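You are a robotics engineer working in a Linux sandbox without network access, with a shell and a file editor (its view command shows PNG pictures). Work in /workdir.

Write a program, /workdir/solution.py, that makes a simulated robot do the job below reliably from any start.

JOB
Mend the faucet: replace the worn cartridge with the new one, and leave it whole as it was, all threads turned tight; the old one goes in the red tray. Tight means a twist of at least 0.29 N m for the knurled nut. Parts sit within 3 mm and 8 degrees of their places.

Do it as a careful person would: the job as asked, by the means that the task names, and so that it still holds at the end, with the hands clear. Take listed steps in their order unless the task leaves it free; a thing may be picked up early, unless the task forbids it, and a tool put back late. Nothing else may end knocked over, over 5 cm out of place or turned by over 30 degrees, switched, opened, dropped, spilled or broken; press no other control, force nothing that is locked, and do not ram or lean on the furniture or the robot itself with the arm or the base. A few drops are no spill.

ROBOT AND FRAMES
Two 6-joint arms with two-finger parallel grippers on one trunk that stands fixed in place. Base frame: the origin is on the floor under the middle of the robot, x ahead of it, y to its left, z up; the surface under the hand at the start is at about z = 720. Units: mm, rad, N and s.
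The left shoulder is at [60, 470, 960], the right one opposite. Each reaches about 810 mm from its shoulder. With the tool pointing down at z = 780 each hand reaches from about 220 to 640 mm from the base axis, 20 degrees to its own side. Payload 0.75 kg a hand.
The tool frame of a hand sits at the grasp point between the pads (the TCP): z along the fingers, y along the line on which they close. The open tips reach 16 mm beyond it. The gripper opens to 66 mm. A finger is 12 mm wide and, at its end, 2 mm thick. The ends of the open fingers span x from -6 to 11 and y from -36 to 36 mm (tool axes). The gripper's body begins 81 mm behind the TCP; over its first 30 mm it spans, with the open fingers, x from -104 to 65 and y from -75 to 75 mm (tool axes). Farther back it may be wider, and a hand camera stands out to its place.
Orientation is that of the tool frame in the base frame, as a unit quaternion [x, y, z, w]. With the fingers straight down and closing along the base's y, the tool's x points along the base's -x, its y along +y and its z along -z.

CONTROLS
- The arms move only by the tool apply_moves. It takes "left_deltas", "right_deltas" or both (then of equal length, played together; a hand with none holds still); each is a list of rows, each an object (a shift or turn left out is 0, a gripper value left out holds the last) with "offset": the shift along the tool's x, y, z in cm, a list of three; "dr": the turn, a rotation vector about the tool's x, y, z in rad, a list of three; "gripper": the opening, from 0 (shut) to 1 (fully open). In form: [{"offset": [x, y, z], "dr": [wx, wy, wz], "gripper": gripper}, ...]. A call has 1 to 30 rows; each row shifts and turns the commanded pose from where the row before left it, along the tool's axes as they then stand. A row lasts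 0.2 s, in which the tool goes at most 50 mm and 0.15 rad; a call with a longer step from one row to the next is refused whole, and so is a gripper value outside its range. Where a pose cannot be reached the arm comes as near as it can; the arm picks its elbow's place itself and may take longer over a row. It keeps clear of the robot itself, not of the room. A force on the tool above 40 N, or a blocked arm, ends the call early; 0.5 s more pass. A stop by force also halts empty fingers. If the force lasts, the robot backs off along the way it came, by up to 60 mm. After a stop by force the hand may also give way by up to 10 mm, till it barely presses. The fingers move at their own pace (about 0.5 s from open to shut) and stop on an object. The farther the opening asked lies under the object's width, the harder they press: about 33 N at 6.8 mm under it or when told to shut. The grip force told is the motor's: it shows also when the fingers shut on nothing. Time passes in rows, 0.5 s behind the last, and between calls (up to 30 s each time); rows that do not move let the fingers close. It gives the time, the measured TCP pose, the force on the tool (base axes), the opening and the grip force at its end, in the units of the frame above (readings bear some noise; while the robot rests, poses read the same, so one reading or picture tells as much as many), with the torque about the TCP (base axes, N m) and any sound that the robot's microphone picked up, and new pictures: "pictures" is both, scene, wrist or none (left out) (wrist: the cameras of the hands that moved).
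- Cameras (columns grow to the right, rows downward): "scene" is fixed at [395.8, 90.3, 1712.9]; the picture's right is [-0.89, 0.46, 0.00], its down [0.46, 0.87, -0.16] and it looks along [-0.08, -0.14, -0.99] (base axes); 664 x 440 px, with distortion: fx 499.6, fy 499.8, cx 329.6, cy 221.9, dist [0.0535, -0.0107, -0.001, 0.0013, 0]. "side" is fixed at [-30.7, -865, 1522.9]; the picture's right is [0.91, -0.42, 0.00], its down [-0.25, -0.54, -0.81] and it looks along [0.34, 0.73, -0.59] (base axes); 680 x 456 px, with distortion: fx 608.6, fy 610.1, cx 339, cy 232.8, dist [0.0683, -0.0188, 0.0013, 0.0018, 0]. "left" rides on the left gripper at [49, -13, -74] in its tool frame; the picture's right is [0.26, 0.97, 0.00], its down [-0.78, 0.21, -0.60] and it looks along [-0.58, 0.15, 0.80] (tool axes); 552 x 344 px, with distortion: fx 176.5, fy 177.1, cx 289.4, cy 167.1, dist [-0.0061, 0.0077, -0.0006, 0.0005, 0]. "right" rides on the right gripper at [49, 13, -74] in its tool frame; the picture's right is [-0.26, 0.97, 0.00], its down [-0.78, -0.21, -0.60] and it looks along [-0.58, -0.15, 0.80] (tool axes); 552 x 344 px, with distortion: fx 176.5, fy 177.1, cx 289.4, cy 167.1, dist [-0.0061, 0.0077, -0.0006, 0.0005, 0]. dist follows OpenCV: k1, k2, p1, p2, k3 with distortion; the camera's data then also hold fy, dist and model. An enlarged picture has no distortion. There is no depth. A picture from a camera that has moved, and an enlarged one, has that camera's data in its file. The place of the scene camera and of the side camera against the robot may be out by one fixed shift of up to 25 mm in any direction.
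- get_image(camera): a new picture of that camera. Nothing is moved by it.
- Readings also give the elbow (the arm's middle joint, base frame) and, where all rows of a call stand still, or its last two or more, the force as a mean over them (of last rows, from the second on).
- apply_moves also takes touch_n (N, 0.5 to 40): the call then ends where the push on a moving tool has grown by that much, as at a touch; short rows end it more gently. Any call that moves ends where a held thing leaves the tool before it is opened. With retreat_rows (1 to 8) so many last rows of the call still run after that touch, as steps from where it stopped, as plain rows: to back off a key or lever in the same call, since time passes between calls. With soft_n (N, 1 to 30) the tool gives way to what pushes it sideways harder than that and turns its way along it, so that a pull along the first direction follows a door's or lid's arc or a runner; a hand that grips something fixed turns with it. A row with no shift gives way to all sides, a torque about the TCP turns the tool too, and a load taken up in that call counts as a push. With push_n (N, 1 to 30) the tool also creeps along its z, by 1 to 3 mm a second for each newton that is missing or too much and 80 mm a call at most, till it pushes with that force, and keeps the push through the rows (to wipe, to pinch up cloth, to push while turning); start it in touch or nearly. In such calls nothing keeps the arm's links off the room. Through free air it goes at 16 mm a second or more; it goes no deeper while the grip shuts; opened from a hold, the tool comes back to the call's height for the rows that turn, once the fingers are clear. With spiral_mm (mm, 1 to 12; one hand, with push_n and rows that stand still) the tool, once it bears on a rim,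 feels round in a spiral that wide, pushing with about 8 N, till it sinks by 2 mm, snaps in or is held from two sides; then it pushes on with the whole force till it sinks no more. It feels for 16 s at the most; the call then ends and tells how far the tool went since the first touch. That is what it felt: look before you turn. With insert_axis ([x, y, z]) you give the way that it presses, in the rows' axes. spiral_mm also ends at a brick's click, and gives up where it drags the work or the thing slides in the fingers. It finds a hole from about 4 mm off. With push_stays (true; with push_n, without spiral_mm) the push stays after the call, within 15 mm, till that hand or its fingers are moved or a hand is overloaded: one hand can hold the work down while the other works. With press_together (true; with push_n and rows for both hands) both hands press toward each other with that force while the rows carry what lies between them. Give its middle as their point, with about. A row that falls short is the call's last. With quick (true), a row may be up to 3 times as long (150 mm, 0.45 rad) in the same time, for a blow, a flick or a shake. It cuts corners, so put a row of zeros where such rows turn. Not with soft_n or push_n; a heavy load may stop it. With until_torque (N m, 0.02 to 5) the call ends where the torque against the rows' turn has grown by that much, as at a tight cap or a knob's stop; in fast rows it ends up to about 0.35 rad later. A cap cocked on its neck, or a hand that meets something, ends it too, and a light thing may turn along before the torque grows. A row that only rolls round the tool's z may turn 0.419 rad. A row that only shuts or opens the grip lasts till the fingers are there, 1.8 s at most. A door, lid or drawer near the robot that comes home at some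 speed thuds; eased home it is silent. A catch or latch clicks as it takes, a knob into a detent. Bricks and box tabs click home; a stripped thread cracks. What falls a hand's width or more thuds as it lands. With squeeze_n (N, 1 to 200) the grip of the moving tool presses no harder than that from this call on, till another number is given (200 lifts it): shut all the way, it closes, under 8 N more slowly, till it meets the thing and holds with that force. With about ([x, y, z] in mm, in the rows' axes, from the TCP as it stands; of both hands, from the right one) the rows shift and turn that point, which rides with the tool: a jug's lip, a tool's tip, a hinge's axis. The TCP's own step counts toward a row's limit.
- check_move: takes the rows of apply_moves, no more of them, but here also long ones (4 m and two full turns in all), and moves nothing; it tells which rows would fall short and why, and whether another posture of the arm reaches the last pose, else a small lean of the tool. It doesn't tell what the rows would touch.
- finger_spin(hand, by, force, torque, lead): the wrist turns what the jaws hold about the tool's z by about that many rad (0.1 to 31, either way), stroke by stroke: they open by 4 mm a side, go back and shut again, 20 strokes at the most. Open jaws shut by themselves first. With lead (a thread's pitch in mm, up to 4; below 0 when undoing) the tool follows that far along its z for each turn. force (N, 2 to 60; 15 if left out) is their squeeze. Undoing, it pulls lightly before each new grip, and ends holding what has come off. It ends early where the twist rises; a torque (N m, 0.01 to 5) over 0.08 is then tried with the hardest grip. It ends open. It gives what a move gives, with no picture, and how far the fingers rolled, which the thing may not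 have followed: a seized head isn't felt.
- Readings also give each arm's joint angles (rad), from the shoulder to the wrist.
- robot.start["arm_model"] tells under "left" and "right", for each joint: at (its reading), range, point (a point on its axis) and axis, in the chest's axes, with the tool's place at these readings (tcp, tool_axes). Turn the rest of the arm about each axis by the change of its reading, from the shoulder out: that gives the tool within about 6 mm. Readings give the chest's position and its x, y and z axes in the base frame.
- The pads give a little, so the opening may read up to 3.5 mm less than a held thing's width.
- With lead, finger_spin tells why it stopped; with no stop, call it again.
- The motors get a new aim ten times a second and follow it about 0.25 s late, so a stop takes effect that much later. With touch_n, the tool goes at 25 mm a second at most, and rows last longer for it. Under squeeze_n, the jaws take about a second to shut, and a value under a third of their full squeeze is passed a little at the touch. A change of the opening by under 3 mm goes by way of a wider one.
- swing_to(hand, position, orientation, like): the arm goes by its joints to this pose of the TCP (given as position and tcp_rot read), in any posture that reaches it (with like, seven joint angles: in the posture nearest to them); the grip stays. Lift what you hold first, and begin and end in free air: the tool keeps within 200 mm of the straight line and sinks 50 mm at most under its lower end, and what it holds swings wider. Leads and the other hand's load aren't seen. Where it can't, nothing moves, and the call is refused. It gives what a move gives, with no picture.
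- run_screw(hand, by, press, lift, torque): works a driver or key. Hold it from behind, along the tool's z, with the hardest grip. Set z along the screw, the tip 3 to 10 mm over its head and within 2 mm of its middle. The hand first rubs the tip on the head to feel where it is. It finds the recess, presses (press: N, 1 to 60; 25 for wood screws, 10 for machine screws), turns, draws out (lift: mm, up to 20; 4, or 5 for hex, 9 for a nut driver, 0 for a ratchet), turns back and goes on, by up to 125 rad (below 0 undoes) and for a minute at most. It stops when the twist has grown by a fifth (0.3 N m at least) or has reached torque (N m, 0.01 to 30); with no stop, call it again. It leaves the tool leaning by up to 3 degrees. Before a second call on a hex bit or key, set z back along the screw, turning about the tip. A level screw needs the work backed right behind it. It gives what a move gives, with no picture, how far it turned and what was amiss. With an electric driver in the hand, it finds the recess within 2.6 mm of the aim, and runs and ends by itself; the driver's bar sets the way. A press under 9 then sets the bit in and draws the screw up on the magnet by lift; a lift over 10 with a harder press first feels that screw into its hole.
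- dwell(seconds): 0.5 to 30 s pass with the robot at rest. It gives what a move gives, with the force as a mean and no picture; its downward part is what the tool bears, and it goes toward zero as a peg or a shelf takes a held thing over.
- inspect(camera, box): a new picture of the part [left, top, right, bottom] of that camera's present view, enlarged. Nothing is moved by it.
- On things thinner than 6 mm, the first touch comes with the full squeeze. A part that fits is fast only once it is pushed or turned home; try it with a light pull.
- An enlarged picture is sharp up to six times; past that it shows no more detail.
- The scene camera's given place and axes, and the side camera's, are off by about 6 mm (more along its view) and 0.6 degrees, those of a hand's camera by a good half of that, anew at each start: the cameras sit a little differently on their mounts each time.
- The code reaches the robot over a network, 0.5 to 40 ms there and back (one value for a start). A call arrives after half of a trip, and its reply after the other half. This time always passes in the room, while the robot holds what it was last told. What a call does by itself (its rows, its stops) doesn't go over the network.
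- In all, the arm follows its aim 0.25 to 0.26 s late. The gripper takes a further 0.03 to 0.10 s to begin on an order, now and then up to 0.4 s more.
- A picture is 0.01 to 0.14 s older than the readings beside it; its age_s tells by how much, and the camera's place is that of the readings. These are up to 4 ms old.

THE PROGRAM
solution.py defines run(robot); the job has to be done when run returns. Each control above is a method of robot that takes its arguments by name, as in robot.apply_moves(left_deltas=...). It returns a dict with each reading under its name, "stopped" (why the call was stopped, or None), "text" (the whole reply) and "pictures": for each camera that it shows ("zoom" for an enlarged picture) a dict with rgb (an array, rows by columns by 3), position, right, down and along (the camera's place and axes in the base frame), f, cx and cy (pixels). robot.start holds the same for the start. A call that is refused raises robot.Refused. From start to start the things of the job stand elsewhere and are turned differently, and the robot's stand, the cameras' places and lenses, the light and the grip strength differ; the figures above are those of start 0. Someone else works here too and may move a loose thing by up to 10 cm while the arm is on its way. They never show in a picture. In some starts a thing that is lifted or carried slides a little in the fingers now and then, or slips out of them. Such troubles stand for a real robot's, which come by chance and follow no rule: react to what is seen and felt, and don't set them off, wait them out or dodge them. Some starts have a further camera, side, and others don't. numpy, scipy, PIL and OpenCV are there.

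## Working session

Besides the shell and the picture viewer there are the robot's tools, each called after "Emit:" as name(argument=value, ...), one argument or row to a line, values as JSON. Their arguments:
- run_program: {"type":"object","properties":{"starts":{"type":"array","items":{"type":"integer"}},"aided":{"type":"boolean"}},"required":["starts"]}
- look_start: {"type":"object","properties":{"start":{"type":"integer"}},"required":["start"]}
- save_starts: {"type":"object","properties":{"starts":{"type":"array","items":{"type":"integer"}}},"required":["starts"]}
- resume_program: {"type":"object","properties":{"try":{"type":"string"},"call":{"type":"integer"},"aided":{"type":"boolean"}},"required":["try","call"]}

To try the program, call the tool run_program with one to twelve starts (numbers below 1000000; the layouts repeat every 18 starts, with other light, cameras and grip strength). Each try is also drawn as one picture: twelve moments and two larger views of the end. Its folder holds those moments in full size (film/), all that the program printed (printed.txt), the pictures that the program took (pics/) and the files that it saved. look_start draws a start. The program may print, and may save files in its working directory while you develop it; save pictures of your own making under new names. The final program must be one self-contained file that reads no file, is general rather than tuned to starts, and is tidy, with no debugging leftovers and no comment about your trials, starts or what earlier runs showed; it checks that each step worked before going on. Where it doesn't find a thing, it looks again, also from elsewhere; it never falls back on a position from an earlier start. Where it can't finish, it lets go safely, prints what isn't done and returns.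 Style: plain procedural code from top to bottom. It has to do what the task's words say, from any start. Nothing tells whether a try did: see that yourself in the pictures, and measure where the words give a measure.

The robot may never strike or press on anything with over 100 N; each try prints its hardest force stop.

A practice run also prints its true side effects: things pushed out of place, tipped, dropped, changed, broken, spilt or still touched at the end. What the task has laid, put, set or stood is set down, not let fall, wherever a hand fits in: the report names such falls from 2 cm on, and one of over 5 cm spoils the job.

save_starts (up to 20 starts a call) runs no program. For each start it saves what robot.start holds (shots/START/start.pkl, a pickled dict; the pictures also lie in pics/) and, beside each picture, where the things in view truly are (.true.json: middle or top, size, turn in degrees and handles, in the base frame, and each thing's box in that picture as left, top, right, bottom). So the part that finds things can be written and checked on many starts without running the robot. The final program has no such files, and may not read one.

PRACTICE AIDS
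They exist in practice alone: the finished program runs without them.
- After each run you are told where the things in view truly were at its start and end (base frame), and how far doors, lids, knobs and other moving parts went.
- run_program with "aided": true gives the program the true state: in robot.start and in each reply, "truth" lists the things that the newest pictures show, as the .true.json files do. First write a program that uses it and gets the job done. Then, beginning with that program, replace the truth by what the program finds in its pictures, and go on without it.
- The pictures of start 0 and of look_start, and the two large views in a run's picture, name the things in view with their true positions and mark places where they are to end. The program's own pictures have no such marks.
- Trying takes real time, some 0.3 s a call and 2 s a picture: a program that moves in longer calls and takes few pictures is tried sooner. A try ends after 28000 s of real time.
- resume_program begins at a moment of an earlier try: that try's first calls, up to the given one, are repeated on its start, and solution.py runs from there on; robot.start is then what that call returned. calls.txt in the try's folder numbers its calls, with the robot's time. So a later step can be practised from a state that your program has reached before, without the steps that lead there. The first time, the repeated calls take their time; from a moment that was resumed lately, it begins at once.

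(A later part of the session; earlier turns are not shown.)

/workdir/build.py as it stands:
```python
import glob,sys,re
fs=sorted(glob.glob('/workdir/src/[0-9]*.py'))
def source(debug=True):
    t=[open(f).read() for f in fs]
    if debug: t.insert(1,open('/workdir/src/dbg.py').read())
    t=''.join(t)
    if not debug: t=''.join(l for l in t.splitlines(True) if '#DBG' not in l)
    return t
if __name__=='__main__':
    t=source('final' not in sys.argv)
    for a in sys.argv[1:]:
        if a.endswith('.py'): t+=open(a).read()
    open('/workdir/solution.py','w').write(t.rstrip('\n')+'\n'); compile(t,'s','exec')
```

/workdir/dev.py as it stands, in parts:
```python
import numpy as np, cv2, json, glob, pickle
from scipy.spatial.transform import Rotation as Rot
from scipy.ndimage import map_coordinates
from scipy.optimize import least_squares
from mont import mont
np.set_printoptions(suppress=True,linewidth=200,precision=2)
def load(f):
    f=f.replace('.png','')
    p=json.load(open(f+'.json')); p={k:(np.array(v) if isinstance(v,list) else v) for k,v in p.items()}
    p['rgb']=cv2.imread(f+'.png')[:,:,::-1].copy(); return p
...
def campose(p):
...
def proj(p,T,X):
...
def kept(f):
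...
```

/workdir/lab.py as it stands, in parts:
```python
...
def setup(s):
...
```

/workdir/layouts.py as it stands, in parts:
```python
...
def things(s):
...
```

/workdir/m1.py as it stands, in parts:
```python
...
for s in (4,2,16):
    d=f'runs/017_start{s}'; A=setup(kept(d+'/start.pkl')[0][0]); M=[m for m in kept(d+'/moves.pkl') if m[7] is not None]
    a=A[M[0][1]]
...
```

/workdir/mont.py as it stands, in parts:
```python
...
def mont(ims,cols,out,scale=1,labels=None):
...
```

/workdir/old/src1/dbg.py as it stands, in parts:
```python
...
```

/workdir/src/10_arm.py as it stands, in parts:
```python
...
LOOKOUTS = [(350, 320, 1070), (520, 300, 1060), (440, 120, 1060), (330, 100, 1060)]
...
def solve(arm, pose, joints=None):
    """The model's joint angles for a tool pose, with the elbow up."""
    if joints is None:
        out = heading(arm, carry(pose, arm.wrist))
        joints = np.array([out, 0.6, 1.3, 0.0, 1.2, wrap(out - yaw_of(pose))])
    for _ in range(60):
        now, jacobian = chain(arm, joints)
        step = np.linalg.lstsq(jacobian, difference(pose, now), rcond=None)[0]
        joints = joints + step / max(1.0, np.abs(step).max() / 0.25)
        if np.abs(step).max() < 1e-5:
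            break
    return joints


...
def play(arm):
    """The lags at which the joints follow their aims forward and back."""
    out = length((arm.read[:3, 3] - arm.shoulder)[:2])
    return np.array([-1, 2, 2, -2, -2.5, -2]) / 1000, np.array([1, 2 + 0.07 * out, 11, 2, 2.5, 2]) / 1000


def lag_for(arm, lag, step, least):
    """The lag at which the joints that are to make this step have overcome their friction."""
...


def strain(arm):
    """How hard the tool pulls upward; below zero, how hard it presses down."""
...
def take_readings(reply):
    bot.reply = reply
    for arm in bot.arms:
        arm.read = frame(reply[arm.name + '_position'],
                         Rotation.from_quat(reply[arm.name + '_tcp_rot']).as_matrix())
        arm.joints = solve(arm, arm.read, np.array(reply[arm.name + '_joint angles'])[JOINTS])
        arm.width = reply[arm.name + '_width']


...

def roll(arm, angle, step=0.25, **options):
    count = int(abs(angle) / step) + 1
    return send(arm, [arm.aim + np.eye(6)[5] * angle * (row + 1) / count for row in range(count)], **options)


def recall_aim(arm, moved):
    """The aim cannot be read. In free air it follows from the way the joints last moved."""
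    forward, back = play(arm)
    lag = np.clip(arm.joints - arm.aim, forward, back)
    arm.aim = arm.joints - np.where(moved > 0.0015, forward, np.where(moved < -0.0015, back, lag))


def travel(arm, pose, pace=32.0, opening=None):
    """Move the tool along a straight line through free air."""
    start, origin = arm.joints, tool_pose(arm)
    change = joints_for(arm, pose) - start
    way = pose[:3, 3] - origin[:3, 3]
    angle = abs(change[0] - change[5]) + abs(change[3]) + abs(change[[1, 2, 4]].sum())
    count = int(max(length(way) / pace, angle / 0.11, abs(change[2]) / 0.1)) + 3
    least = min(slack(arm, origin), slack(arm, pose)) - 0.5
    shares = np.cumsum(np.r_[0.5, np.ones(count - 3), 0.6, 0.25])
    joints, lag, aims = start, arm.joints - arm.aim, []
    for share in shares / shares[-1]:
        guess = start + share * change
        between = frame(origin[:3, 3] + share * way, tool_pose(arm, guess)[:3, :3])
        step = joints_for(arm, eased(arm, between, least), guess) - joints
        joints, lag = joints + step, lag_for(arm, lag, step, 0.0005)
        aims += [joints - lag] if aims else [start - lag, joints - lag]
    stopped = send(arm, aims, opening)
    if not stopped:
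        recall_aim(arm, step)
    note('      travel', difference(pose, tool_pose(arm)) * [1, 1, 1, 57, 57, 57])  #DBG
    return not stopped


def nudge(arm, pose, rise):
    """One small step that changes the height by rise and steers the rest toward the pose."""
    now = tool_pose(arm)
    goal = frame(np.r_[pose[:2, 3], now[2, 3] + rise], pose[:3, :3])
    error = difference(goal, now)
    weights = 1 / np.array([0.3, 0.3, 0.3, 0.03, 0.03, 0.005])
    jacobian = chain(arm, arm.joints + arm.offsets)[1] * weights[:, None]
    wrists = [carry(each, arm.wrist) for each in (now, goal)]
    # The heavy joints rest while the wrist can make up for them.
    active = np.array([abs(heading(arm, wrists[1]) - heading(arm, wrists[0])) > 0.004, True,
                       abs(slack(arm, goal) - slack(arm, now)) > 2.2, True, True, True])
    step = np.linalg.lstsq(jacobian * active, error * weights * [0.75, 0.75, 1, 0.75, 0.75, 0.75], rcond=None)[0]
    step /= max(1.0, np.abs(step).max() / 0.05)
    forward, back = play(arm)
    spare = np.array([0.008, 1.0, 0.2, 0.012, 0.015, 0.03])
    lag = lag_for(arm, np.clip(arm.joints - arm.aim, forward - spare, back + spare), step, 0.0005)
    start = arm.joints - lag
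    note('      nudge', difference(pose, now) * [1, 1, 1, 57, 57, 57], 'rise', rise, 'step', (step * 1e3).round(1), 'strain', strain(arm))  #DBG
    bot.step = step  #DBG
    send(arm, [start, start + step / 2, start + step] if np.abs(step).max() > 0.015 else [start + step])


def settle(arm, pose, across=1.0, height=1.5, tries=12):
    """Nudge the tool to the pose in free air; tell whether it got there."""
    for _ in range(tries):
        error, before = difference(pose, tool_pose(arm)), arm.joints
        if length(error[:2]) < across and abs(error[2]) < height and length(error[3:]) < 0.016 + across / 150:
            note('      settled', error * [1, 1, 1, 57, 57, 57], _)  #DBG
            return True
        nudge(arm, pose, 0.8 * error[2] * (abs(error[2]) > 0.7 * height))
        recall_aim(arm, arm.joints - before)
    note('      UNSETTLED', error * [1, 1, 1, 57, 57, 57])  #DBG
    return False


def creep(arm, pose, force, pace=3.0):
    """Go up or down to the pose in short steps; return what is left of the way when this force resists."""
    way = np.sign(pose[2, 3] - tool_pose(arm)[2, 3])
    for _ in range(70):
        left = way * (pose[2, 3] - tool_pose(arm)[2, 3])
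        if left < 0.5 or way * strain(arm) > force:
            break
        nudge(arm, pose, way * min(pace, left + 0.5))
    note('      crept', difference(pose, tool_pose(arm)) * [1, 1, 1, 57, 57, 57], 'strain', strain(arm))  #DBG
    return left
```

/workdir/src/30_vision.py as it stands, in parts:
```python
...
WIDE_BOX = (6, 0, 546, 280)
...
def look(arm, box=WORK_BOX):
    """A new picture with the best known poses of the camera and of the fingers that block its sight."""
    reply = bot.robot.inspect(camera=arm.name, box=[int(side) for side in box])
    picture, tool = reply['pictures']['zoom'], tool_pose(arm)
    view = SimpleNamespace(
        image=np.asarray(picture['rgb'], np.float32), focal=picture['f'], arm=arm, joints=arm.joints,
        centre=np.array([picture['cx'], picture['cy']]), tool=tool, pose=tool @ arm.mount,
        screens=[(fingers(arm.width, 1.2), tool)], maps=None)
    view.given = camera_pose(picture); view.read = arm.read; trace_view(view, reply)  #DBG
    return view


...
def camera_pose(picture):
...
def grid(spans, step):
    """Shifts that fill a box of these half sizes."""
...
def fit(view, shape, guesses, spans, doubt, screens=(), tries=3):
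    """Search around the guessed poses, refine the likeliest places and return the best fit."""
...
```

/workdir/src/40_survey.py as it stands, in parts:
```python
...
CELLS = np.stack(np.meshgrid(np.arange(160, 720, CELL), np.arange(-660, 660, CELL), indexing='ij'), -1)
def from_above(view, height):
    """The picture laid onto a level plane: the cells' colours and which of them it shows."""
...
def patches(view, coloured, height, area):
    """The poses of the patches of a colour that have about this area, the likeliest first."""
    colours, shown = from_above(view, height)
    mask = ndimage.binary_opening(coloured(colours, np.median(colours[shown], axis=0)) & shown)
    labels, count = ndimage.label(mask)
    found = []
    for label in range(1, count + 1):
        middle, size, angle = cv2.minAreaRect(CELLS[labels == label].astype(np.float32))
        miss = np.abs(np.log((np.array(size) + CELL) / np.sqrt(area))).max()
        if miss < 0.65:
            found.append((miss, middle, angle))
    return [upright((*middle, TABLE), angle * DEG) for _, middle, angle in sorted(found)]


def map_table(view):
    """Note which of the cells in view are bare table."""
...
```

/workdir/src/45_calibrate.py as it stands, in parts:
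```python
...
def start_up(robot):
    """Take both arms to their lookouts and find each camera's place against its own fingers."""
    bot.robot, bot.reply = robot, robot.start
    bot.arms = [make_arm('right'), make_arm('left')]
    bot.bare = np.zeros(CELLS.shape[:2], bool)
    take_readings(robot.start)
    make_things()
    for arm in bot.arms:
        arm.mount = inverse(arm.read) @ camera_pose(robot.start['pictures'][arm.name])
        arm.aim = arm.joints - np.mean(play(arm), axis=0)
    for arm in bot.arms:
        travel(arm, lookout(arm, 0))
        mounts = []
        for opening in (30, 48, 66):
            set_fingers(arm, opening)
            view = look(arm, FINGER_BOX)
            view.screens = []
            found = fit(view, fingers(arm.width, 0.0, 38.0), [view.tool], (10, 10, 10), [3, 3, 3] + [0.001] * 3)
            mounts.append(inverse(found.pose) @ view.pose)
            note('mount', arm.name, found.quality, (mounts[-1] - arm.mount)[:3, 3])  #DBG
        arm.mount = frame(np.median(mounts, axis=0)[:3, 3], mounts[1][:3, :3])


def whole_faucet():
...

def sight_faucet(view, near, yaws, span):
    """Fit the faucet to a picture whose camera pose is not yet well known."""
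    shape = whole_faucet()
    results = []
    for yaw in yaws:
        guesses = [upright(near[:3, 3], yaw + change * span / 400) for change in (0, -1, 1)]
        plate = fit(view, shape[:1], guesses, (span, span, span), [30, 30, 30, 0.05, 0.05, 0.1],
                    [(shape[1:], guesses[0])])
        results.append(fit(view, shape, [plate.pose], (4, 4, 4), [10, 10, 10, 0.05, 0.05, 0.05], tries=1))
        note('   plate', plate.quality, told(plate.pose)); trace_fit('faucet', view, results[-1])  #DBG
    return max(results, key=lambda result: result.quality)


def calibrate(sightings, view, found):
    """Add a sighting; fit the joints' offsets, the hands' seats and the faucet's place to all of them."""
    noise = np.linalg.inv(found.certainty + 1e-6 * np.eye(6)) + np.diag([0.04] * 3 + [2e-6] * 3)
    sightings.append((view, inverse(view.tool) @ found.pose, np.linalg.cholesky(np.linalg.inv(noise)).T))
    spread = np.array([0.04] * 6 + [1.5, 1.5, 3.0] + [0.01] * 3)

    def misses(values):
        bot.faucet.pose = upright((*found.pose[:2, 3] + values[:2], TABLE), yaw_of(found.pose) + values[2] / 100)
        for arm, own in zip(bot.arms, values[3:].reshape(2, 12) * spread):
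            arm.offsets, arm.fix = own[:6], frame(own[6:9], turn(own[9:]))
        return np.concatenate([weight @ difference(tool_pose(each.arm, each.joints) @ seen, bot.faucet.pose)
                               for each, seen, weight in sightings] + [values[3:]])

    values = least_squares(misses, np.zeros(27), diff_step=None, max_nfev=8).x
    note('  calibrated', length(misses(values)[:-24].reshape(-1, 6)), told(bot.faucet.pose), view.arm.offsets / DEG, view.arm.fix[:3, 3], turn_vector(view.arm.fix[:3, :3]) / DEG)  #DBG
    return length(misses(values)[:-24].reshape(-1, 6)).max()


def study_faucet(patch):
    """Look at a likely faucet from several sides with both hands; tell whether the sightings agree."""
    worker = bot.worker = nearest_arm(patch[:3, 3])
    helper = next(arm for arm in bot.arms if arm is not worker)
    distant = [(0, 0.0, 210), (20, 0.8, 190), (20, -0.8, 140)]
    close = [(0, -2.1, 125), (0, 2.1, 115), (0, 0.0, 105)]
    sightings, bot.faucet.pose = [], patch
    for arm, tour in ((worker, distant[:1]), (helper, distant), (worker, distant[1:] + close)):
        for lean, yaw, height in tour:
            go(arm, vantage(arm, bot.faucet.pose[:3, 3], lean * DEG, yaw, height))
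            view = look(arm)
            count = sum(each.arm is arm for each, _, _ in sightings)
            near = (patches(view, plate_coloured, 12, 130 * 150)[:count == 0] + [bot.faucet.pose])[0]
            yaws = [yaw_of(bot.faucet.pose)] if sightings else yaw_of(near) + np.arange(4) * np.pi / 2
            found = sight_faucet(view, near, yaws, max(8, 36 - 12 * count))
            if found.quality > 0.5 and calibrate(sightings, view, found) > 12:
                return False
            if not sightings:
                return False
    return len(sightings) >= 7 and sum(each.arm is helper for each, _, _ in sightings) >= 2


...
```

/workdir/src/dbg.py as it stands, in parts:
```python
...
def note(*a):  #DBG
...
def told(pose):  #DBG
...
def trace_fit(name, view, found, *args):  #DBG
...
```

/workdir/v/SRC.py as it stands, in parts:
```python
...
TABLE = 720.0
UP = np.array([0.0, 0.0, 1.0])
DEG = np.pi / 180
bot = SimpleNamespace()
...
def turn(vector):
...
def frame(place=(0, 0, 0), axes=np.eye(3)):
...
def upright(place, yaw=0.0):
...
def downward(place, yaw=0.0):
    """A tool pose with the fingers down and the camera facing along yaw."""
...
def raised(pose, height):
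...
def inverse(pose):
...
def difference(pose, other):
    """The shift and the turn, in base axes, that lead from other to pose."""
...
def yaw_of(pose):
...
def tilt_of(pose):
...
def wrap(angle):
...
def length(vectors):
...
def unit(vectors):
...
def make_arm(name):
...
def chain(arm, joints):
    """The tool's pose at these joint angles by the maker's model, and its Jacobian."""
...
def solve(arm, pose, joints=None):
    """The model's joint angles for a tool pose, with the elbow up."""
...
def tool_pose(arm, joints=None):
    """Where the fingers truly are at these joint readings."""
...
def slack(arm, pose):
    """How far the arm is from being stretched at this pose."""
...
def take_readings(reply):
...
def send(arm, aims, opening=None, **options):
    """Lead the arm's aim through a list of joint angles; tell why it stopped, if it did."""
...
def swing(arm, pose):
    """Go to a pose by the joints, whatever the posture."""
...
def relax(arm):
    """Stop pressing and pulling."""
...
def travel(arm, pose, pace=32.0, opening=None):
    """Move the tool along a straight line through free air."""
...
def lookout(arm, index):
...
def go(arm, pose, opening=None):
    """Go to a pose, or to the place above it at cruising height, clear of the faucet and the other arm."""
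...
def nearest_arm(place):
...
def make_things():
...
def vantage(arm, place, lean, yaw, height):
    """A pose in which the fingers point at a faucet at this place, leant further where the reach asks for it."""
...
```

View /workdir/v/a.png

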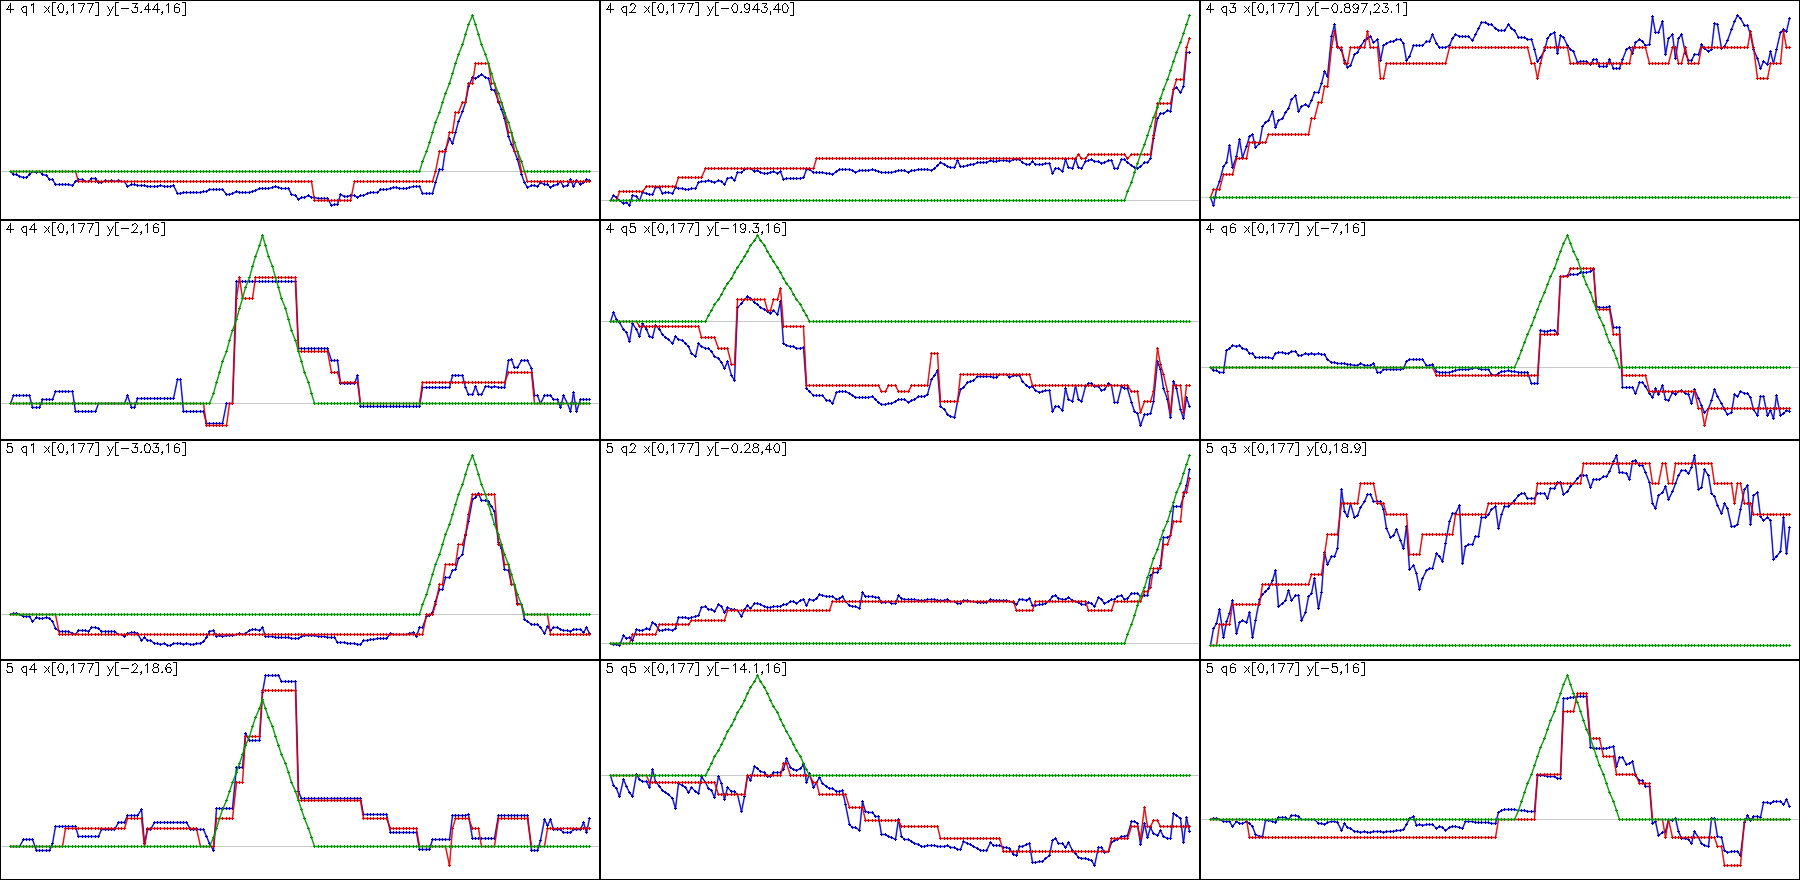

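```bash
cd /workdir && cat > exp4.py <<'E'
def run(robot):
    try:
        bot.robot, bot.reply = robot, robot.start
        bot.arms = [make_arm('right'), make_arm('left')]; take_readings(robot.start)
        a,b=bot.arms; swing(b,lookout(b,0)); T=downward([445,-90,925],.77); I=np.eye(6); rng=np.random.default_rng(0)
        for name,act,pat in(('wrist',[3,4],[]),('side20',[3,4],[-.02]),('side20x',[3,4],[-.03,-.02,-.01]),('dither',[3,4],[.02,-.014,.009,-.005]),('q1q5',[0,4],[]),('q1q5side',[0,4],[-.02]),('q123',[0,1,2],[]),('cart',range(6),[]),('q1q3',[0,2],[])):
            swing(a,raised(T,40)); travel(a,T,10); relax(a); E=[]; act=list(act)
            for rep in range(3):
                G=frame([*rng.normal(0,1.2,2),0])@tool_pose(a)
                for k in range(9):
                    e=difference(G,tool_pose(a)); e[2:]=0; n=len(act); J=chain(a,a.joints)[1][:n,act]
                    st=np.zeros(6); st[act]=np.linalg.solve(J,e[:n])*.7
                    w=I[4]+(I[3] if 3 in act else 0)
                    send(a,[a.aim+st+w*p for p in pat+[0]]); E.append(difference(G,tool_pose(a))[:3]@turn(UP*.77))
            E=np.array(E).reshape(3,9,3); L=length(E[...,:2])
            note(name,'rms rad/tan',np.sqrt((E[:,3:,:2]**2).mean((0,1)))*10,'share<.3',(L[:,1:]<.3).mean(),'dz',E[:,-1,2],L[1]*10)
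    except Exception: note(traceback.format_exc()); print('EXC')
E
python3 build.py exp4.py
```

```text
(no output)
```

Emit:
run_program(
  starts=[4,5,6],
  aided=true,
)

```text
start 4: the program ran to its end; ended at 262 s after 271 calls; force stops 0; side effects: none; picture: runs/019_start4/film.png
truly, at the start (base frame, mm): new cartridge middle [386.0, -237.0, 758.0], turned -1.0 degrees; faucet handle middle [445.0, -52.0, 862.0], turned -90.0 degrees; dome cover middle [445.0, -86.0, 826.0], turned -90.0 degrees; scrap top [315.0, 272.0, 724.0], turned -86.0 degrees; red tray middle [315.0, 272.0, 728.0], turned -86.0 degrees; spare faucet middle [445.0, -30.0, 770.0], turned -90.0 degrees
truly, at the end (base frame, mm): new cartridge middle [386.0, -237.0, 758.0], turned -1.0 degrees; faucet handle middle [445.0, -52.0, 862.0], turned -90.0 degrees; dome cover middle [445.0, -86.0, 826.0], turned -90.0 degrees; scrap top [315.0, 272.0, 724.0], turned -86.0 degrees; spare faucet middle [445.0, -30.0, 770.0], turned -90.0 degrees; faucet leaflet middle [651.0, 71.0, 853.0], turned -90.0 degrees; white tray middle [537.0, -348.0, 728.0], turned -113.0 degrees; red tray middle [315.0, 272.0, 728.0], turned -86.0 degrees; side rail middle [440.0, 561.0, 742.0], turned 0.0 degrees; side rail middle [440.0, 615.0, 742.0], turned 0.0 degrees

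start 5: the program ran to its end; ended at 258 s after 271 calls; force stops 0; side effects: none; picture: runs/019_start5/film.png
truly, at the start (base frame, mm): new cartridge middle [450.0, -216.0, 758.0], turned 179.0 degrees; faucet handle middle [445.0, -52.0, 862.0], turned -90.0 degrees; dome cover middle [445.0, -86.0, 826.0], turned -90.0 degrees; scrap top [399.0, 251.0, 724.0], turned -80.0 degrees; spare faucet middle [445.0, -30.0, 770.0], turned -90.0 degrees; red tray middle [399.0, 251.0, 728.0], turned -80.0 degrees
truly, at the end (base frame, mm): new cartridge middle [450.0, -216.0, 758.0], turned 179.0 degrees; faucet handle middle [445.0, -52.0, 862.0], turned -90.0 degrees; dome cover middle [445.0, -86.0, 826.0], turned -90.0 degrees; scrap top [399.0, 251.0, 724.0], turned -80.0 degrees; spare faucet middle [445.0, -30.0, 770.0], turned -90.0 degrees; faucet leaflet middle [645.0, 21.0, 853.0], turned -85.0 degrees; white tray middle [515.0, -357.0, 728.0], turned -56.0 degrees; red tray middle [399.0, 251.0, 728.0], turned -80.0 degrees; side rail middle [440.0, 561.0, 742.0], turned 0.0 degrees; side rail middle [440.0, 615.0, 742.0], turned 0.0 degrees

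start 6: the program ran to its end; ended at 267 s after 271 calls; force stops 0; side effects: none; picture: runs/019_start6/film.png
truly, at the start (base frame, mm): new cartridge middle [447.0, -296.0, 758.0], turned -102.0 degrees; faucet handle middle [445.0, -52.0, 862.0], turned -90.0 degrees; dome cover middle [445.0, -86.0, 826.0], turned -90.0 degrees; scrap top [405.0, 250.0, 724.0], turned -95.0 degrees; red tray middle [405.0, 250.0, 728.0], turned -95.0 degrees; spare faucet middle [445.0, -30.0, 770.0], turned -90.0 degrees; white tray middle [313.0, -246.0, 728.0], turned -92.0 degrees; faucet leaflet middle [648.0, 87.0, 853.0], turned -94.0 degrees
truly, at the end (base frame, mm): new cartridge middle [447.0, -296.0, 758.0], turned -102.0 degrees; faucet handle middle [445.0, -52.0, 862.0], turned -90.0 degrees; dome cover middle [445.0, -86.0, 826.0], turned -90.0 degrees; scrap top [405.0, 250.0, 724.0], turned -95.0 degrees; spare faucet middle [445.0, -30.0, 770.0], turned -90.0 degrees; white tray middle [313.0, -246.0, 728.0], turned -92.0 degrees; faucet leaflet middle [648.0, 87.0, 853.0], turned -94.0 degrees; red tray middle [405.0, 250.0, 728.0], turned -95.0 degrees; side rail middle [440.0, 561.0, 742.0], turned 0.0 degrees; side rail middle [440.0, 615.0, 742.0], turned 0.0 degrees
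```

```bash
cd /workdir && grep -ah "rms\|Error" runs/019*/log.txt | sort -s -k1,1
```

```text
cart rms rad/tan [5.0 4.0] share<.3 0.04 dz [-3.3 1.0 -3.6] [4.9 8.5 8.6 8.4 5.6 6.6 6.3 3.9 2.5]
cart rms rad/tan [1.9 2.6] share<.3 0.38 dz [-3.6 0.3 -2.5] [4.2 3.6 3.6 2.0 2.0 2.9 2.9 2.8 3.1]
cart rms rad/tan [4.6 3.0] share<.3 0.17 dz [-3.2 0.3 -1.7] [4.9 4.9 2.8 3.6 3.6 4.2 3.3 3.3 2.3]
dither rms rad/tan [6.1 5.7] share<.3 0.25 dz [-1.1 -0.7 -0.0] [3.4 5.0 15.7 13.9 8.0 10.1 2.4 11.0 12.0]
dither rms rad/tan [4.2 3.7] share<.3 0.12 dz [-2.1 -1.8 -0.0] [4.8 6.5 7.8 4.4 3.9 7.8 8.9 5.2 2.8]
dither rms rad/tan [6.5 4.3] share<.3 0.04 dz [-2.4 -0.2 0.6] [6.0 7.6 14.8 8.4 3.0 4.4 10.7 7.4 5.2]
q123 rms rad/tan [2.3 5.0] share<.3 0.21 dz [0.4 -2.6 -0.3] [23.5 13.2 4.2 2.5 4.1 5.1 5.1 6.1 6.1]
q123 rms rad/tan [6.6 5.3] share<.3 0.21 dz [1.6 -3.7 -0.9] [15.3 12.4 8.1 7.0 15.6 16.2 12.6 8.8 6.0]
q123 rms rad/tan [6.2 3.5] share<.3 0.12 dz [1.3 -1.4 -0.2] [2.0 1.8 1.6 2.8 6.1 4.7 4.0 8.0 9.6]
q1q3 rms rad/tan [5.6 3.7] share<.3 0.12 dz [-5.2 -0.3 0.3] [16.9 6.6 5.5 16.4 3.9 4.5 5.3 2.8 3.7]
q1q3 rms rad/tan [7.1 3.2] share<.3 0.21 dz [-3.2 -0.5 -1.1] [15.4 16.4 10.9 9.0 3.6 0.6 4.4 5.1 5.9]
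q1q3 rms rad/tan [5.8 5.0] share<.3 0.17 dz [-0.9 -2.8 -0.7] [14.2 10.3 6.6 9.5 10.7 6.6 7.2 7.3 6.7]
q1q5 rms rad/tan [5.4 5.7] share<.3 0.17 dz [-0.5 1.8 -0.6] [13.4 10.2 11.9 12.1 10.0 8.9 7.9 11.5 13.1]
q1q5 rms rad/tan [3.2 4.8] share<.3 0.21 dz [-2.3 0.9 -0.9] [13.6 3.6 3.6 2.8 2.8 9.1 9.1 6.4 6.4]
q1q5 rms rad/tan [5.2 2.3] share<.3 0.33 dz [1.4 -2.5 1.5] [3.1 5.1 5.1 2.9 2.9 5.2 6.4 7.6 7.6]
q1q5side rms rad/tan [8.9 4.2] share<.3 0.0 dz [-0.7 0.6 0.8] [18.8 11.8 4.8 7.7 11.7 10.6 12.4 9.4 8.3]
q1q5side rms rad/tan [6.7 3.4] share<.3 0.12 dz [-0.7 -0.1 0.5] [7.6 3.8 6.9 3.8 10.0 7.5 6.2 5.5 15.6]
q1q5side rms rad/tan [8.6 3.3] share<.3 0.12 dz [-2.7 1.0 -2.0] [3.1 15.3 3.0 4.6 2.7 14.7 7.2 6.1 4.5]
side20 rms rad/tan [7.8 3.8] share<.3 0.12 dz [-1.6 -1.3 -0.9] [13.3 15.7 14.4 4.8 6.2 4.0 2.8 14.4 12.5]
side20 rms rad/tan [5.4 4.7] share<.3 0.17 dz [1.2 1.0 -1.5] [11.7 2.2 7.3 11.0 8.3 8.8 4.5 7.2 6.6]
side20 rms rad/tan [4.3 5.3] share<.3 0.17 dz [2.6 -2.8 -0.8] [3.2 18.2 8.5 7.0 4.9 4.5 3.0 4.8 12.3]
side20x rms rad/tan [7.9 5.3] share<.3 0.08 dz [-0.8 -0.9 -0.9] [7.1 15.1 9.4 11.2 8.7 12.7 11.0 11.5 7.4]
side20x rms rad/tan [10.1 5.2] share<.3 0.04 dz [-1.4 1.4 -1.0] [11.5 19.0 6.0 2.9 8.1 11.2 16.3 13.4 3.8]
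side20x rms rad/tan [10.1 3.4] share<.3 0.08 dz [-0.0 -1.2 1.8] [16.4 8.7 4.1 11.2 7.2 3.0 18.9 5.9 9.1]
wrist rms rad/tan [3.9 3.9] share<.3 0.38 dz [4.9 0.0 -0.1] [7.8 6.8 3.0 2.9 2.9 2.4 3.7 14.3 8.2]
wrist rms rad/tan [4.6 3.4] share<.3 0.17 dz [0.8 -0.1 -0.7] [7.8 4.6 3.8 3.8 3.2 6.6 6.5 6.0 11.3]
wrist rms rad/tan [4.3 6.9] share<.3 0.12 dz [1.1 1.3 0.1] [6.6 7.8 2.4 3.3 2.4 2.3 4.7 4.4 6.5]
```

```bash
cd /workdir && cat > m3.py <<'E'
from lab import *
d='runs/017_start8'; A=setup(kept(d+'/start.pkl')[0][0]); a=A['left']
for m in kept(d+'/moves.pkl'):
    if 40<m[0]<60: print(m[0],m[1],m[2],m[4],m[5])
for l,y,h in [(0, 0.0, 210), (20, 0.8, 190), (20, -0.8, 140)]:
    P=vantage(a,np.array([395,-136,720.]),l*DEG,y,h); print(slack(a,P),tilt_of(P)/DEG,solve(a,P))
E
python3 m3.py; grep -a "see \|calibrated\|plate" runs/017_start8/log.txt | cut -c1-170 | sed 's/TRUE.*//' | head -44 | tail -38
```

```text
40.1 right 12 [ 0.84  0.4   1.11  0.    1.62 -0.  ] [ 0.84  0.36  1.11  0.    1.63 -0.  ]
44.2 right 12 [ 0.47 -0.14  1.66  0.12  1.61  0.46] [ 0.47 -0.16  1.66  0.12  1.62  0.47]
48.2 left 17 [ 1.07  0.61  0.84 -0.01  1.24  0.  ] [ 1.06  0.62  0.81  0.    1.25 -0.  ]
51.3 left 11 [1.06 0.67 0.79 0.01 1.22 0.79] [1.06 0.66 0.8  0.   1.21 0.8 ]
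57.0 left 30 [1.05 0.71 0.81 0.02 1.16 3.05] [1.06 0.72 0.82 0.   1.13 3.88]
57.7 left 16 [1.05 0.71 0.81 0.01 1.16 3.06] [ 1.06  0.75  0.82 -0.    1.09  5.48]
29.703510646553923 156.0 [ 1.07  0.61  0.83  0.    1.29 -0.  ]
30.129124896160533 156.0 [1.07 0.64 0.83 0.   1.25 0.8 ]
27.30349488141519 156.0 [1.07 0.75 0.8  0.   1.17 5.48]
   plate 0.22 [339.7 -121.6 755.2 -0.6 0.2 -65.2]
    see 8 faucet q 0.18 [335.0 -119.2 772.0 -1.1 0.8 -66.3] 
   plate 0.63 [364.8 -138.6 668.8 4.0 -3.4 91.2]
    see 13 faucet q 0.36 [364.8 -138.4 669.8 4.8 -2.8 91.2] 
   plate 0.8 [360.7 -120.7 727.8 5.0 -3.6 -179.2]
    see 13 faucet q 0.55 [360.7 -120.9 728.1 5.1 -3.4 -179.3] 
   plate 0.71 [364.8 -138.8 667.1 3.6 -2.3 -88.7]
    see 13 faucet q 0.38 [364.8 -139.1 665.3 2.6 -1.8 -88.7] 
   plate 0.85 [360.7 -120.8 727.9 5.1 -3.6 0.8]
    see 13 faucet q 0.78 [360.6 -120.8 728.2 5.3 -4.0 0.7] 
  calibrated [1.1] [407.3 -149.4 720.0 0.0 0.0 1.0] [0.3 1.1 0.1 -6.2 -1.6 0.0] [0.0 0.0 0.5] [0.4 -0.1 0.0]
   plate 0.77 [411.5 -124.8 735.8 -3.9 -7.3 0.4]
    see 14 faucet q 0.4 [411.2 -124.3 736.7 -4.1 -7.7 0.8] 
   plate 0.77 [393.4 -132.0 716.4 1.0 -2.3 -2.0]
    see 15 faucet q 0.44 [394.4 -130.7 718.4 2.3 -2.4 -0.1] 
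   plate 0.95 [406.2 -133.3 718.9 -2.0 -1.1 -0.1]
    see 16 faucet q 0.78 [406.1 -133.3 719.4 -2.6 -1.0 -0.1] 
  calibrated [0.2 0.1] [395.8 -137.2 720.0 0.0 0.0 1.9] [-0.5 0.1 -0.4 1.9 0.5 1.8] [0.2 0.0 0.0] [-0.1 -0.1 -0.1]
   plate 0.93 [397.9 -137.2 721.1 -0.7 -0.0 1.6]
    see 17 faucet q 0.78 [397.8 -137.5 721.4 -0.6 -0.4 1.9] 
  calibrated [1.1 0.1 1.3] [394.6 -138.0 720.0 0.0 0.0 1.8] [2.6 1.4 -0.5 -6.6 -0.8 1.5] [-0.4 -0.5 1.3] [0.0 -0.3 0.1]
   plate 0.93 [392.9 -138.0 719.4 0.6 0.4 1.9]
    see 18 faucet q 0.79 [392.9 -137.9 719.8 -0.7 0.1 2.1] 
  calibrated [2.4 0.1 2.1 1.9] [394.2 -136.7 720.0 0.0 0.0 1.0] [2.3 1.3 -0.6 -6.2 -0.8 2.1] [-2.4 1.6 2.5] [0.4 -0.0 0.1]
   plate 0.94 [393.5 -135.9 718.9 0.8 -0.1 0.8]
    see 19 faucet q 0.8 [393.4 -135.8 719.1 0.9 0.0 0.7] 
  calibrated [2.4 0.1 2.1 5.0 3.2] [395.1 -135.8 720.0 0.0 0.0 0.9] [2.6 1.2 -0.5 -6.6 -0.9 2.4] [-3.1 0.5 2.9] [0.0 0.1 0.1]
   plate 0.95 [394.0 -135.8 719.2 -0.2 0.2 0.9]
    see 20 faucet q 0.78 [394.0 -135.9 719.3 0.1 -0.1 0.8] 
  calibrated [3.3 0.1 2.6 5.2 2.8 2.7] [394.6 -136.0 720.0 0.0 0.0 0.7] [2.6 1.2 -0.5 -6.7 -0.9 2.6] [-2.9 0.3 2.7] [-0.0 0.1 0.2]
   plate 0.94 [395.1 -135.8 719.6 0.6 0.0 0.7]
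    see 21 faucet q 0.79 [395.2 -135.8 719.9 0.1 -0.1 0.7] 
  calibrated [3.1 0.1 2.7 5.4 3.0 2.8 2.0] [394.7 -135.9 720.0 0.0 0.0 0.7] [2.7 1.2 -0.5 -6.7 -0.9 2.7] [-2.8 0.5 2.7] [0.0 0.1 0.2]
   plate 0.76 [402.4 -155.2 663.1 1.0 -0.2 90.5]
    see 24 faucet q 0.42 [402.3 -155.1 663.5 1.5 -0.4 90.4] 
   plate 0.89 [395.5 -137.3 719.5 0.5 0.2 -179.6]
    see 24 faucet q 0.58 [395.5 -137.3 719.7 0.5 0.6 -179.6] 
   plate 0.77 [402.4 -155.3 662.9 1.0 0.0 -89.6]
```

```bash
cd /workdir && python3 - <<'E'
p='/workdir/src/10_arm.py'; t=open(p).read()
t=t.replace("joints = np.array([out, 0.6, 1.3, 0.0, 1.2, wrap(out - yaw_of(pose))])","joints = np.array([-arm.side * out, 0.6, 1.3, 0.0, 1.2, -arm.side * wrap(out - yaw_of(pose))])")
t=t.replace('''def roll(arm, angle, step=0.25, **options):
    count = int(abs(angle) / step) + 1
    return send(arm, [arm.aim + np.eye(6)[5] * angle * (row + 1) / count for row in range(count)], **options)
''','''def roll(arm, angle, step=0.25, **options):
    """Turn the last joint, clockwise as seen from above."""
    end = arm.aim - np.eye(6)[5] * arm.side * angle
    return send(arm, np.linspace(arm.aim, end, int(abs(angle) / step) + 2)[1:], **options)
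''')
a=t.index('def recall_aim'); b=t.index('def travel')
t=t[:a]+t[b:]
t=t.replace('''    if not stopped:
        recall_aim(arm, step)
''','''    if not stopped:
        # The aim cannot be read, but in free air it lies within the play.
        arm.aim = arm.joints - np.clip(arm.joints - arm.aim, *play(arm))
''')
t=t.replace("return np.array([-1, 2, 2, -2, -2.5, -2]) / 1000, np.array([1, 2 + 0.07 * out, 11, 2, 2.5, 2]) / 1000","return np.array([-2, 0, -4, -3, -4, -3]) / 1000, np.array([2, 0.075 * out, 18, 3, 4, 3]) / 1000")
a=t.index('def nudge'); b=t.index('def creep')
t=t[:a]+'''def nudge(arm, pose, rise):
    """One small step that changes the height by rise and steers the rest toward the pose.

    The shoulder makes the change of height, so that its lag tells what resists."""
    error = difference(pose, tool_pose(arm))
    jacobian = chain(arm, arm.joints + arm.offsets)[1]
    ways = np.eye(6)[:, [0, 1, 4, 5]]
    ways[2, 1] = 0.5
    step = ways @ np.linalg.solve(jacobian[[0, 1, 2, 5]] @ ways, [0.7 * error[0], 0.7 * error[1], rise, 0.7 * error[5]])
    tilt = (error - jacobian @ step)[3:5]
    righting = np.linalg.solve(jacobian, np.r_[0, 0, 0, 0.5 * unit(tilt) * max(0, length(tilt) - 0.006), 0])
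    step += righting / max(1.0, np.abs(righting).max() / 0.02)
    step /= max(1.0, np.abs(step).max() / 0.04)
    forward, back = play(arm)
    spare = np.array([0.008, 1.0, 0.2, 0.012, 0.02, 0.03])
    lag = np.clip(arm.joints - arm.aim, forward - spare, back + spare)
    start = arm.joints - lag_for(arm, lag, -rise * np.eye(6)[1], 0)
    note('      nudge', error * [1, 1, 1, 57, 57, 57], 'rise', rise, 'step', (step * 1e3).round(1), 'strain', strain(arm))  #DBG
    bot.step = step  #DBG
    send(arm, [start, start + step] if np.abs(start - arm.aim).max() > 0.01 else [start + step])


def settle(arm, pose, across=1.0, height=1.5, tries=12):
    """Nudge the tool to the pose in free air."""
    for _ in range(tries):
        error = difference(pose, tool_pose(arm))
        if length(error[:2]) < across and abs(error[2]) < height and length(error[3:]) < 0.016 + across / 150:
            break
        nudge(arm, pose, 0.7 * error[2] * (abs(error[2]) > height))
    note('      settled', error * [1, 1, 1, 57, 57, 57], _)  #DBG


'''+t[b:]
t=t.replace('''        arm.read = frame(reply[arm.name + '_position'],
                         Rotation.from_quat(reply[arm.name + '_tcp_rot']).as_matrix())
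''','''        arm.read = frame(reply[arm.name + '_position'], Rotation.from_quat(reply[arm.name + '_tcp_rot']).as_matrix())
''')
open(p,'w').write(t)

p='/workdir/src/30_vision.py'; t=open(p).read()
t=t.replace('''    picture, tool = reply['pictures']['zoom'], tool_pose(arm)
''','''    picture = reply['pictures']['zoom']
    arm.joints = solve(arm, camera_pose(picture) @ inverse(arm.given_mount), arm.joints)
    tool = tool_pose(arm)
''').replace("view.given = camera_pose(picture); view.read = arm.read; ","")
open(p,'w').write(t)

p='/workdir/src/45_calibrate.py'; t=open(p).read()
t=t.replace("arm.mount = inverse(arm.read)","arm.mount = arm.given_mount = inverse(arm.read)")
a=t.index('def sight_faucet'); b=t.index('def calibrate')
t=t[:a]+'''def sight_faucet(view, place, yaw, span):
    """Fit the faucet, within span of a place, to a picture whose camera pose may be far off."""
    shape, doubt, yaws = whole_faucet(), [30, 30, 30, 0.05, 0.05, 0.1], [yaw]
    if yaw is None:
        guesses = [upright(place, each * DEG) for each in range(0, 180, 5)]
        yaws = yaw_of(fit(view, shape[:1], guesses, (50, 50, 0), doubt).pose) + np.arange(4) * np.pi / 2
    results = []
    for each in yaws:
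        guesses = [upright(place, each + change * span / 400) for change in (0, -1, 1)]
        plate = fit(view, shape[:1], guesses, (span, span, span), doubt, [(shape[1:], guesses[0])])
        guesses = [plate.pose @ frame(axes=turn(tilt * DEG)) for tilt in grid((span / 4.5, span / 4.5, 0), 2.0)]
        results.append(fit(view, shape, guesses, (4, 4, 0), doubt))
        note('   plate', plate.quality, told(plate.pose)); trace_fit('faucet', view, results[-1])  #DBG
    return max(results, key=lambda result: result.quality)


'''+t[b:]
a=t.index('def study_faucet')
t=t[:a]+'''def study_faucet(place):
    """Look at a likely faucet from several sides with both hands; tell whether the sightings agree."""
    worker = nearest_arm(place)
    helper = next(arm for arm in bot.arms if arm is not worker)
    distant = [(0, 0.0, 210), (20, 0.8, 190), (20, -0.8, 140)]
    close = [(0, -2.1, 125), (0, 2.1, 115), (0, 0.0, 105)]
    sightings, yaw = [], None
    for arm, tour in ((worker, distant[:1]), (helper, distant), (worker, distant[1:] + close)):
        for lean, facing, height in tour:
            go(arm, vantage(arm, place, lean * DEG, facing, height))
            view = look(arm)
            found = sight_faucet(view, place, yaw, max(10, 40 - 14 * sum(each[0].arm is arm for each in sightings)))
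            if found.quality > 0.62 and calibrate(sightings, view, found) > 15 or not sightings:
                return False
            place, yaw = bot.faucet.pose[:3, 3], yaw_of(bot.faucet.pose)
    for part in bot.stack:
        part.pose = bot.faucet.pose @ part.seat
    return len(sightings) >= 7 and sum(each[0].arm is helper for each in sightings) >= 2


def search(name, coloured, height, area, confirm, arms=None):
    """Look over the table from one lookout after another, until confirm accepts a patch of this colour."""
    for index in list(range(len(LOOKOUTS))) * 2:
        for arm in arms or bot.arms:
            go(arm, lookout(arm, index))
            if any(confirm(place) for place in patches(look(arm, WIDE_BOX), coloured, height, area)[:2]):
                return
    raise RuntimeError(f'the {name} was not found')


'''
open(p,'w').write(t)
p='/workdir/src/40_survey.py'; t=open(p).read()
t=t.replace('"""The poses of the patches','"""The places of the patches').replace("middle, size, angle = cv2","middle, size, _ = cv2").replace("found.append((miss, middle, angle))","found.append((miss, middle))").replace("return [upright((*middle, TABLE), angle * DEG) for _, middle, angle in sorted(found)]","return [np.r_[middle, TABLE] for _, middle in sorted(found)]")
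open(p,'w').write(t)
p='/workdir/lab.py'; t=open(p).read()
t+='''
def views(d):
    A=setup(kept(d+'/start.pkl')[0][0]); make_things(); V={}
    for n,png,f,h,w,truth,stack in kept(d+'/views.pkl'):
        V[n]=(png,f,h,w,truth,stack)
    def get(n):
        png,f,h,w,truth,stack=V[n]; A[h].width=w
        return SimpleNamespace(image=cv2.imdecode(png,1).astype(np.float32),arm=A[h],truth=truth,stack=stack,**f)
    return V,get
'''
open(p,'w').write(t)
E
cat > s3.py <<'E'
from lab import *
from layouts import things
ims=[]
for s in(1,2,3,4,8,11,12,16):
    V,get=views(f'runs/017_start{s}'); T=things(s); print(s,T['dome cover']['centre'][:2],T['red tray']['centre'][:2],T['new cartridge']['centre'][:2])
    bot.bare=np.zeros(CELLS.shape[:2],bool); im=np.zeros(CELLS.shape[:2]+(3,),np.uint8); R=[[],[],[]]; col=[]
    for n in V:
        if V[n][5][-1]!='run' or V[n][1]['focal']>200: continue
        v=get(n); c,sh=from_above(v,0); map_table(v); im[sh]=c[sh].clip(0,255)[:,::-1]
        for r,(f,h,ar) in zip(R,((plate_coloured,12,130*150),(red_coloured,10,130*160),(blue_coloured,40,38*38))): r.append(' '.join('%d,%d'%tuple(p[:2]) for p in patches(v,f,h,ar)[:3]) or '-')
        c,sh=from_above(v,40); w=np.median(c[sh],0); k=sh&(length(CELLS-T['new cartridge']['centre'][:2])<25)
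        if k.sum()>200: L=np.log(c[k]/w); L0=np.log(c[sh&(length(CELLS-T['dome cover']['centre'][:2]+[45,50])<12)]/w); col.append((round(float(np.percentile(L[:,2]-L[:,0],75)),2),round(float(np.median(L0[:,2]-L0[:,0])),2) if len(L0) else None))
    for r in R: print('    ',' | '.join(r))
    print('    ',col)
    e=bot.bare&~ndimage.binary_erosion(bot.bare); im[e]=(255,0,255); ims.append(im[::-1,::-1])
mont(ims,3,'v/a.png',1.2)
E
python3 s3.py
```

```text
1 [445.0, -36.0] [348.0, 283.0] [285.0, -169.0]
     439,-33 | 439,-33 | - | 442,-33 | - | - | - | -
     365,276 | - | - | - | 342,284 | 341,286 | - | 341,283
     279,-161 | - | - | - | - | - | - | -
     [(0.66, 0.45)]
2 [395.0, -36.0] [483.0, 345.0] [513.0, -166.0]
     391,-31 | 401,-31 | - | 394,-31 | 367,-30 | - | - | -
     443,318 | - | - | - | - | 478,350 | 476,347 | 474,346
     503,-158 | 504,-159 | 510,-166 | - | - | 506,-154 | - | -
     [(1.06, 0.45), (0.93, 0.43), (0.88, None), (1.26, None)]
3 [395.0, -86.0] [383.0, 197.0] [284.0, -101.0]
     392,-85 | 394,-85 | - | 391,-85 | - | - | - | -
     380,194 | - | - | - | 378,195 | 388,197 | - | 379,193
     - | - | - | - | 287,-94 | - | - | -
     [(0.71, 0.46)]
4 [445.0, -86.0] [315.0, 272.0] [386.0, -237.0]
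     439,-78 | 442,-76 | - | 441,-78 | 420,-78 | - | - | 440,-55
     342,277 | - | - | - | 307,277 | 337,280 | - | 314,275
     380,-223 | 386,-222 | - | 381,-232 | 384,-221 | - | - | -
     [(0.82, 0.4), (0.61, 0.32), (0.76, 0.45), (0.97, 0.2)]
8 [395.0, -136.0] [326.0, 256.0] [287.0, -191.0]
     400,-142 | 401,-144 | - | 400,-145 | 394,-129 | - | - | -
     362,241 | - | - | - | 349,256 | 348,254 | - | 350,268
     294,-190 | - | - | 296,-205 | 313,-174 | - | - | -
     [(0.61, 0.3)]
11 [495.0, -86.0] [517.0, 275.0] [556.0, -274.0]
     488,-88 | 488,-79 | 500,-82 | 463,-82 | - | - | - | 472,-70
     473,276 | 503,277 | - | - | 520,248 | 506,285 | 509,280 | 511,286
     545,-259 | - | 547,-269 | 545,-267 | - | 555,-251 | - | -
     [(0.78, 0.28), (0.61, 0.35), (0.81, 0.36), (0.74, 0.08)]
12 [445.0, 64.0] [486.0, 369.0] [293.0, -103.0]
     - | 446,65 | - | 448,69 | 442,64 | 446,67 | - | 422,66
     - | - | - | - | - | 488,370 | 486,372 | 486,370
     - | - | - | - | 296,-97 | - | - | -
     [(0.63, 0.49)]
16 [445.0, 14.0] [311.0, 306.0] [450.0, -254.0]
     443,4 | 445,7 | - | 447,2 | 416,4 | - | - | 412,4
     356,289 | - | - | - | 315,299 | 327,301 | - | 311,297
     - | 442,-253 | - | 445,-262 | 436,-258 | - | - | -
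     [(0.72, 0.34), (0.64, None), (1.17, 0.39)]
```

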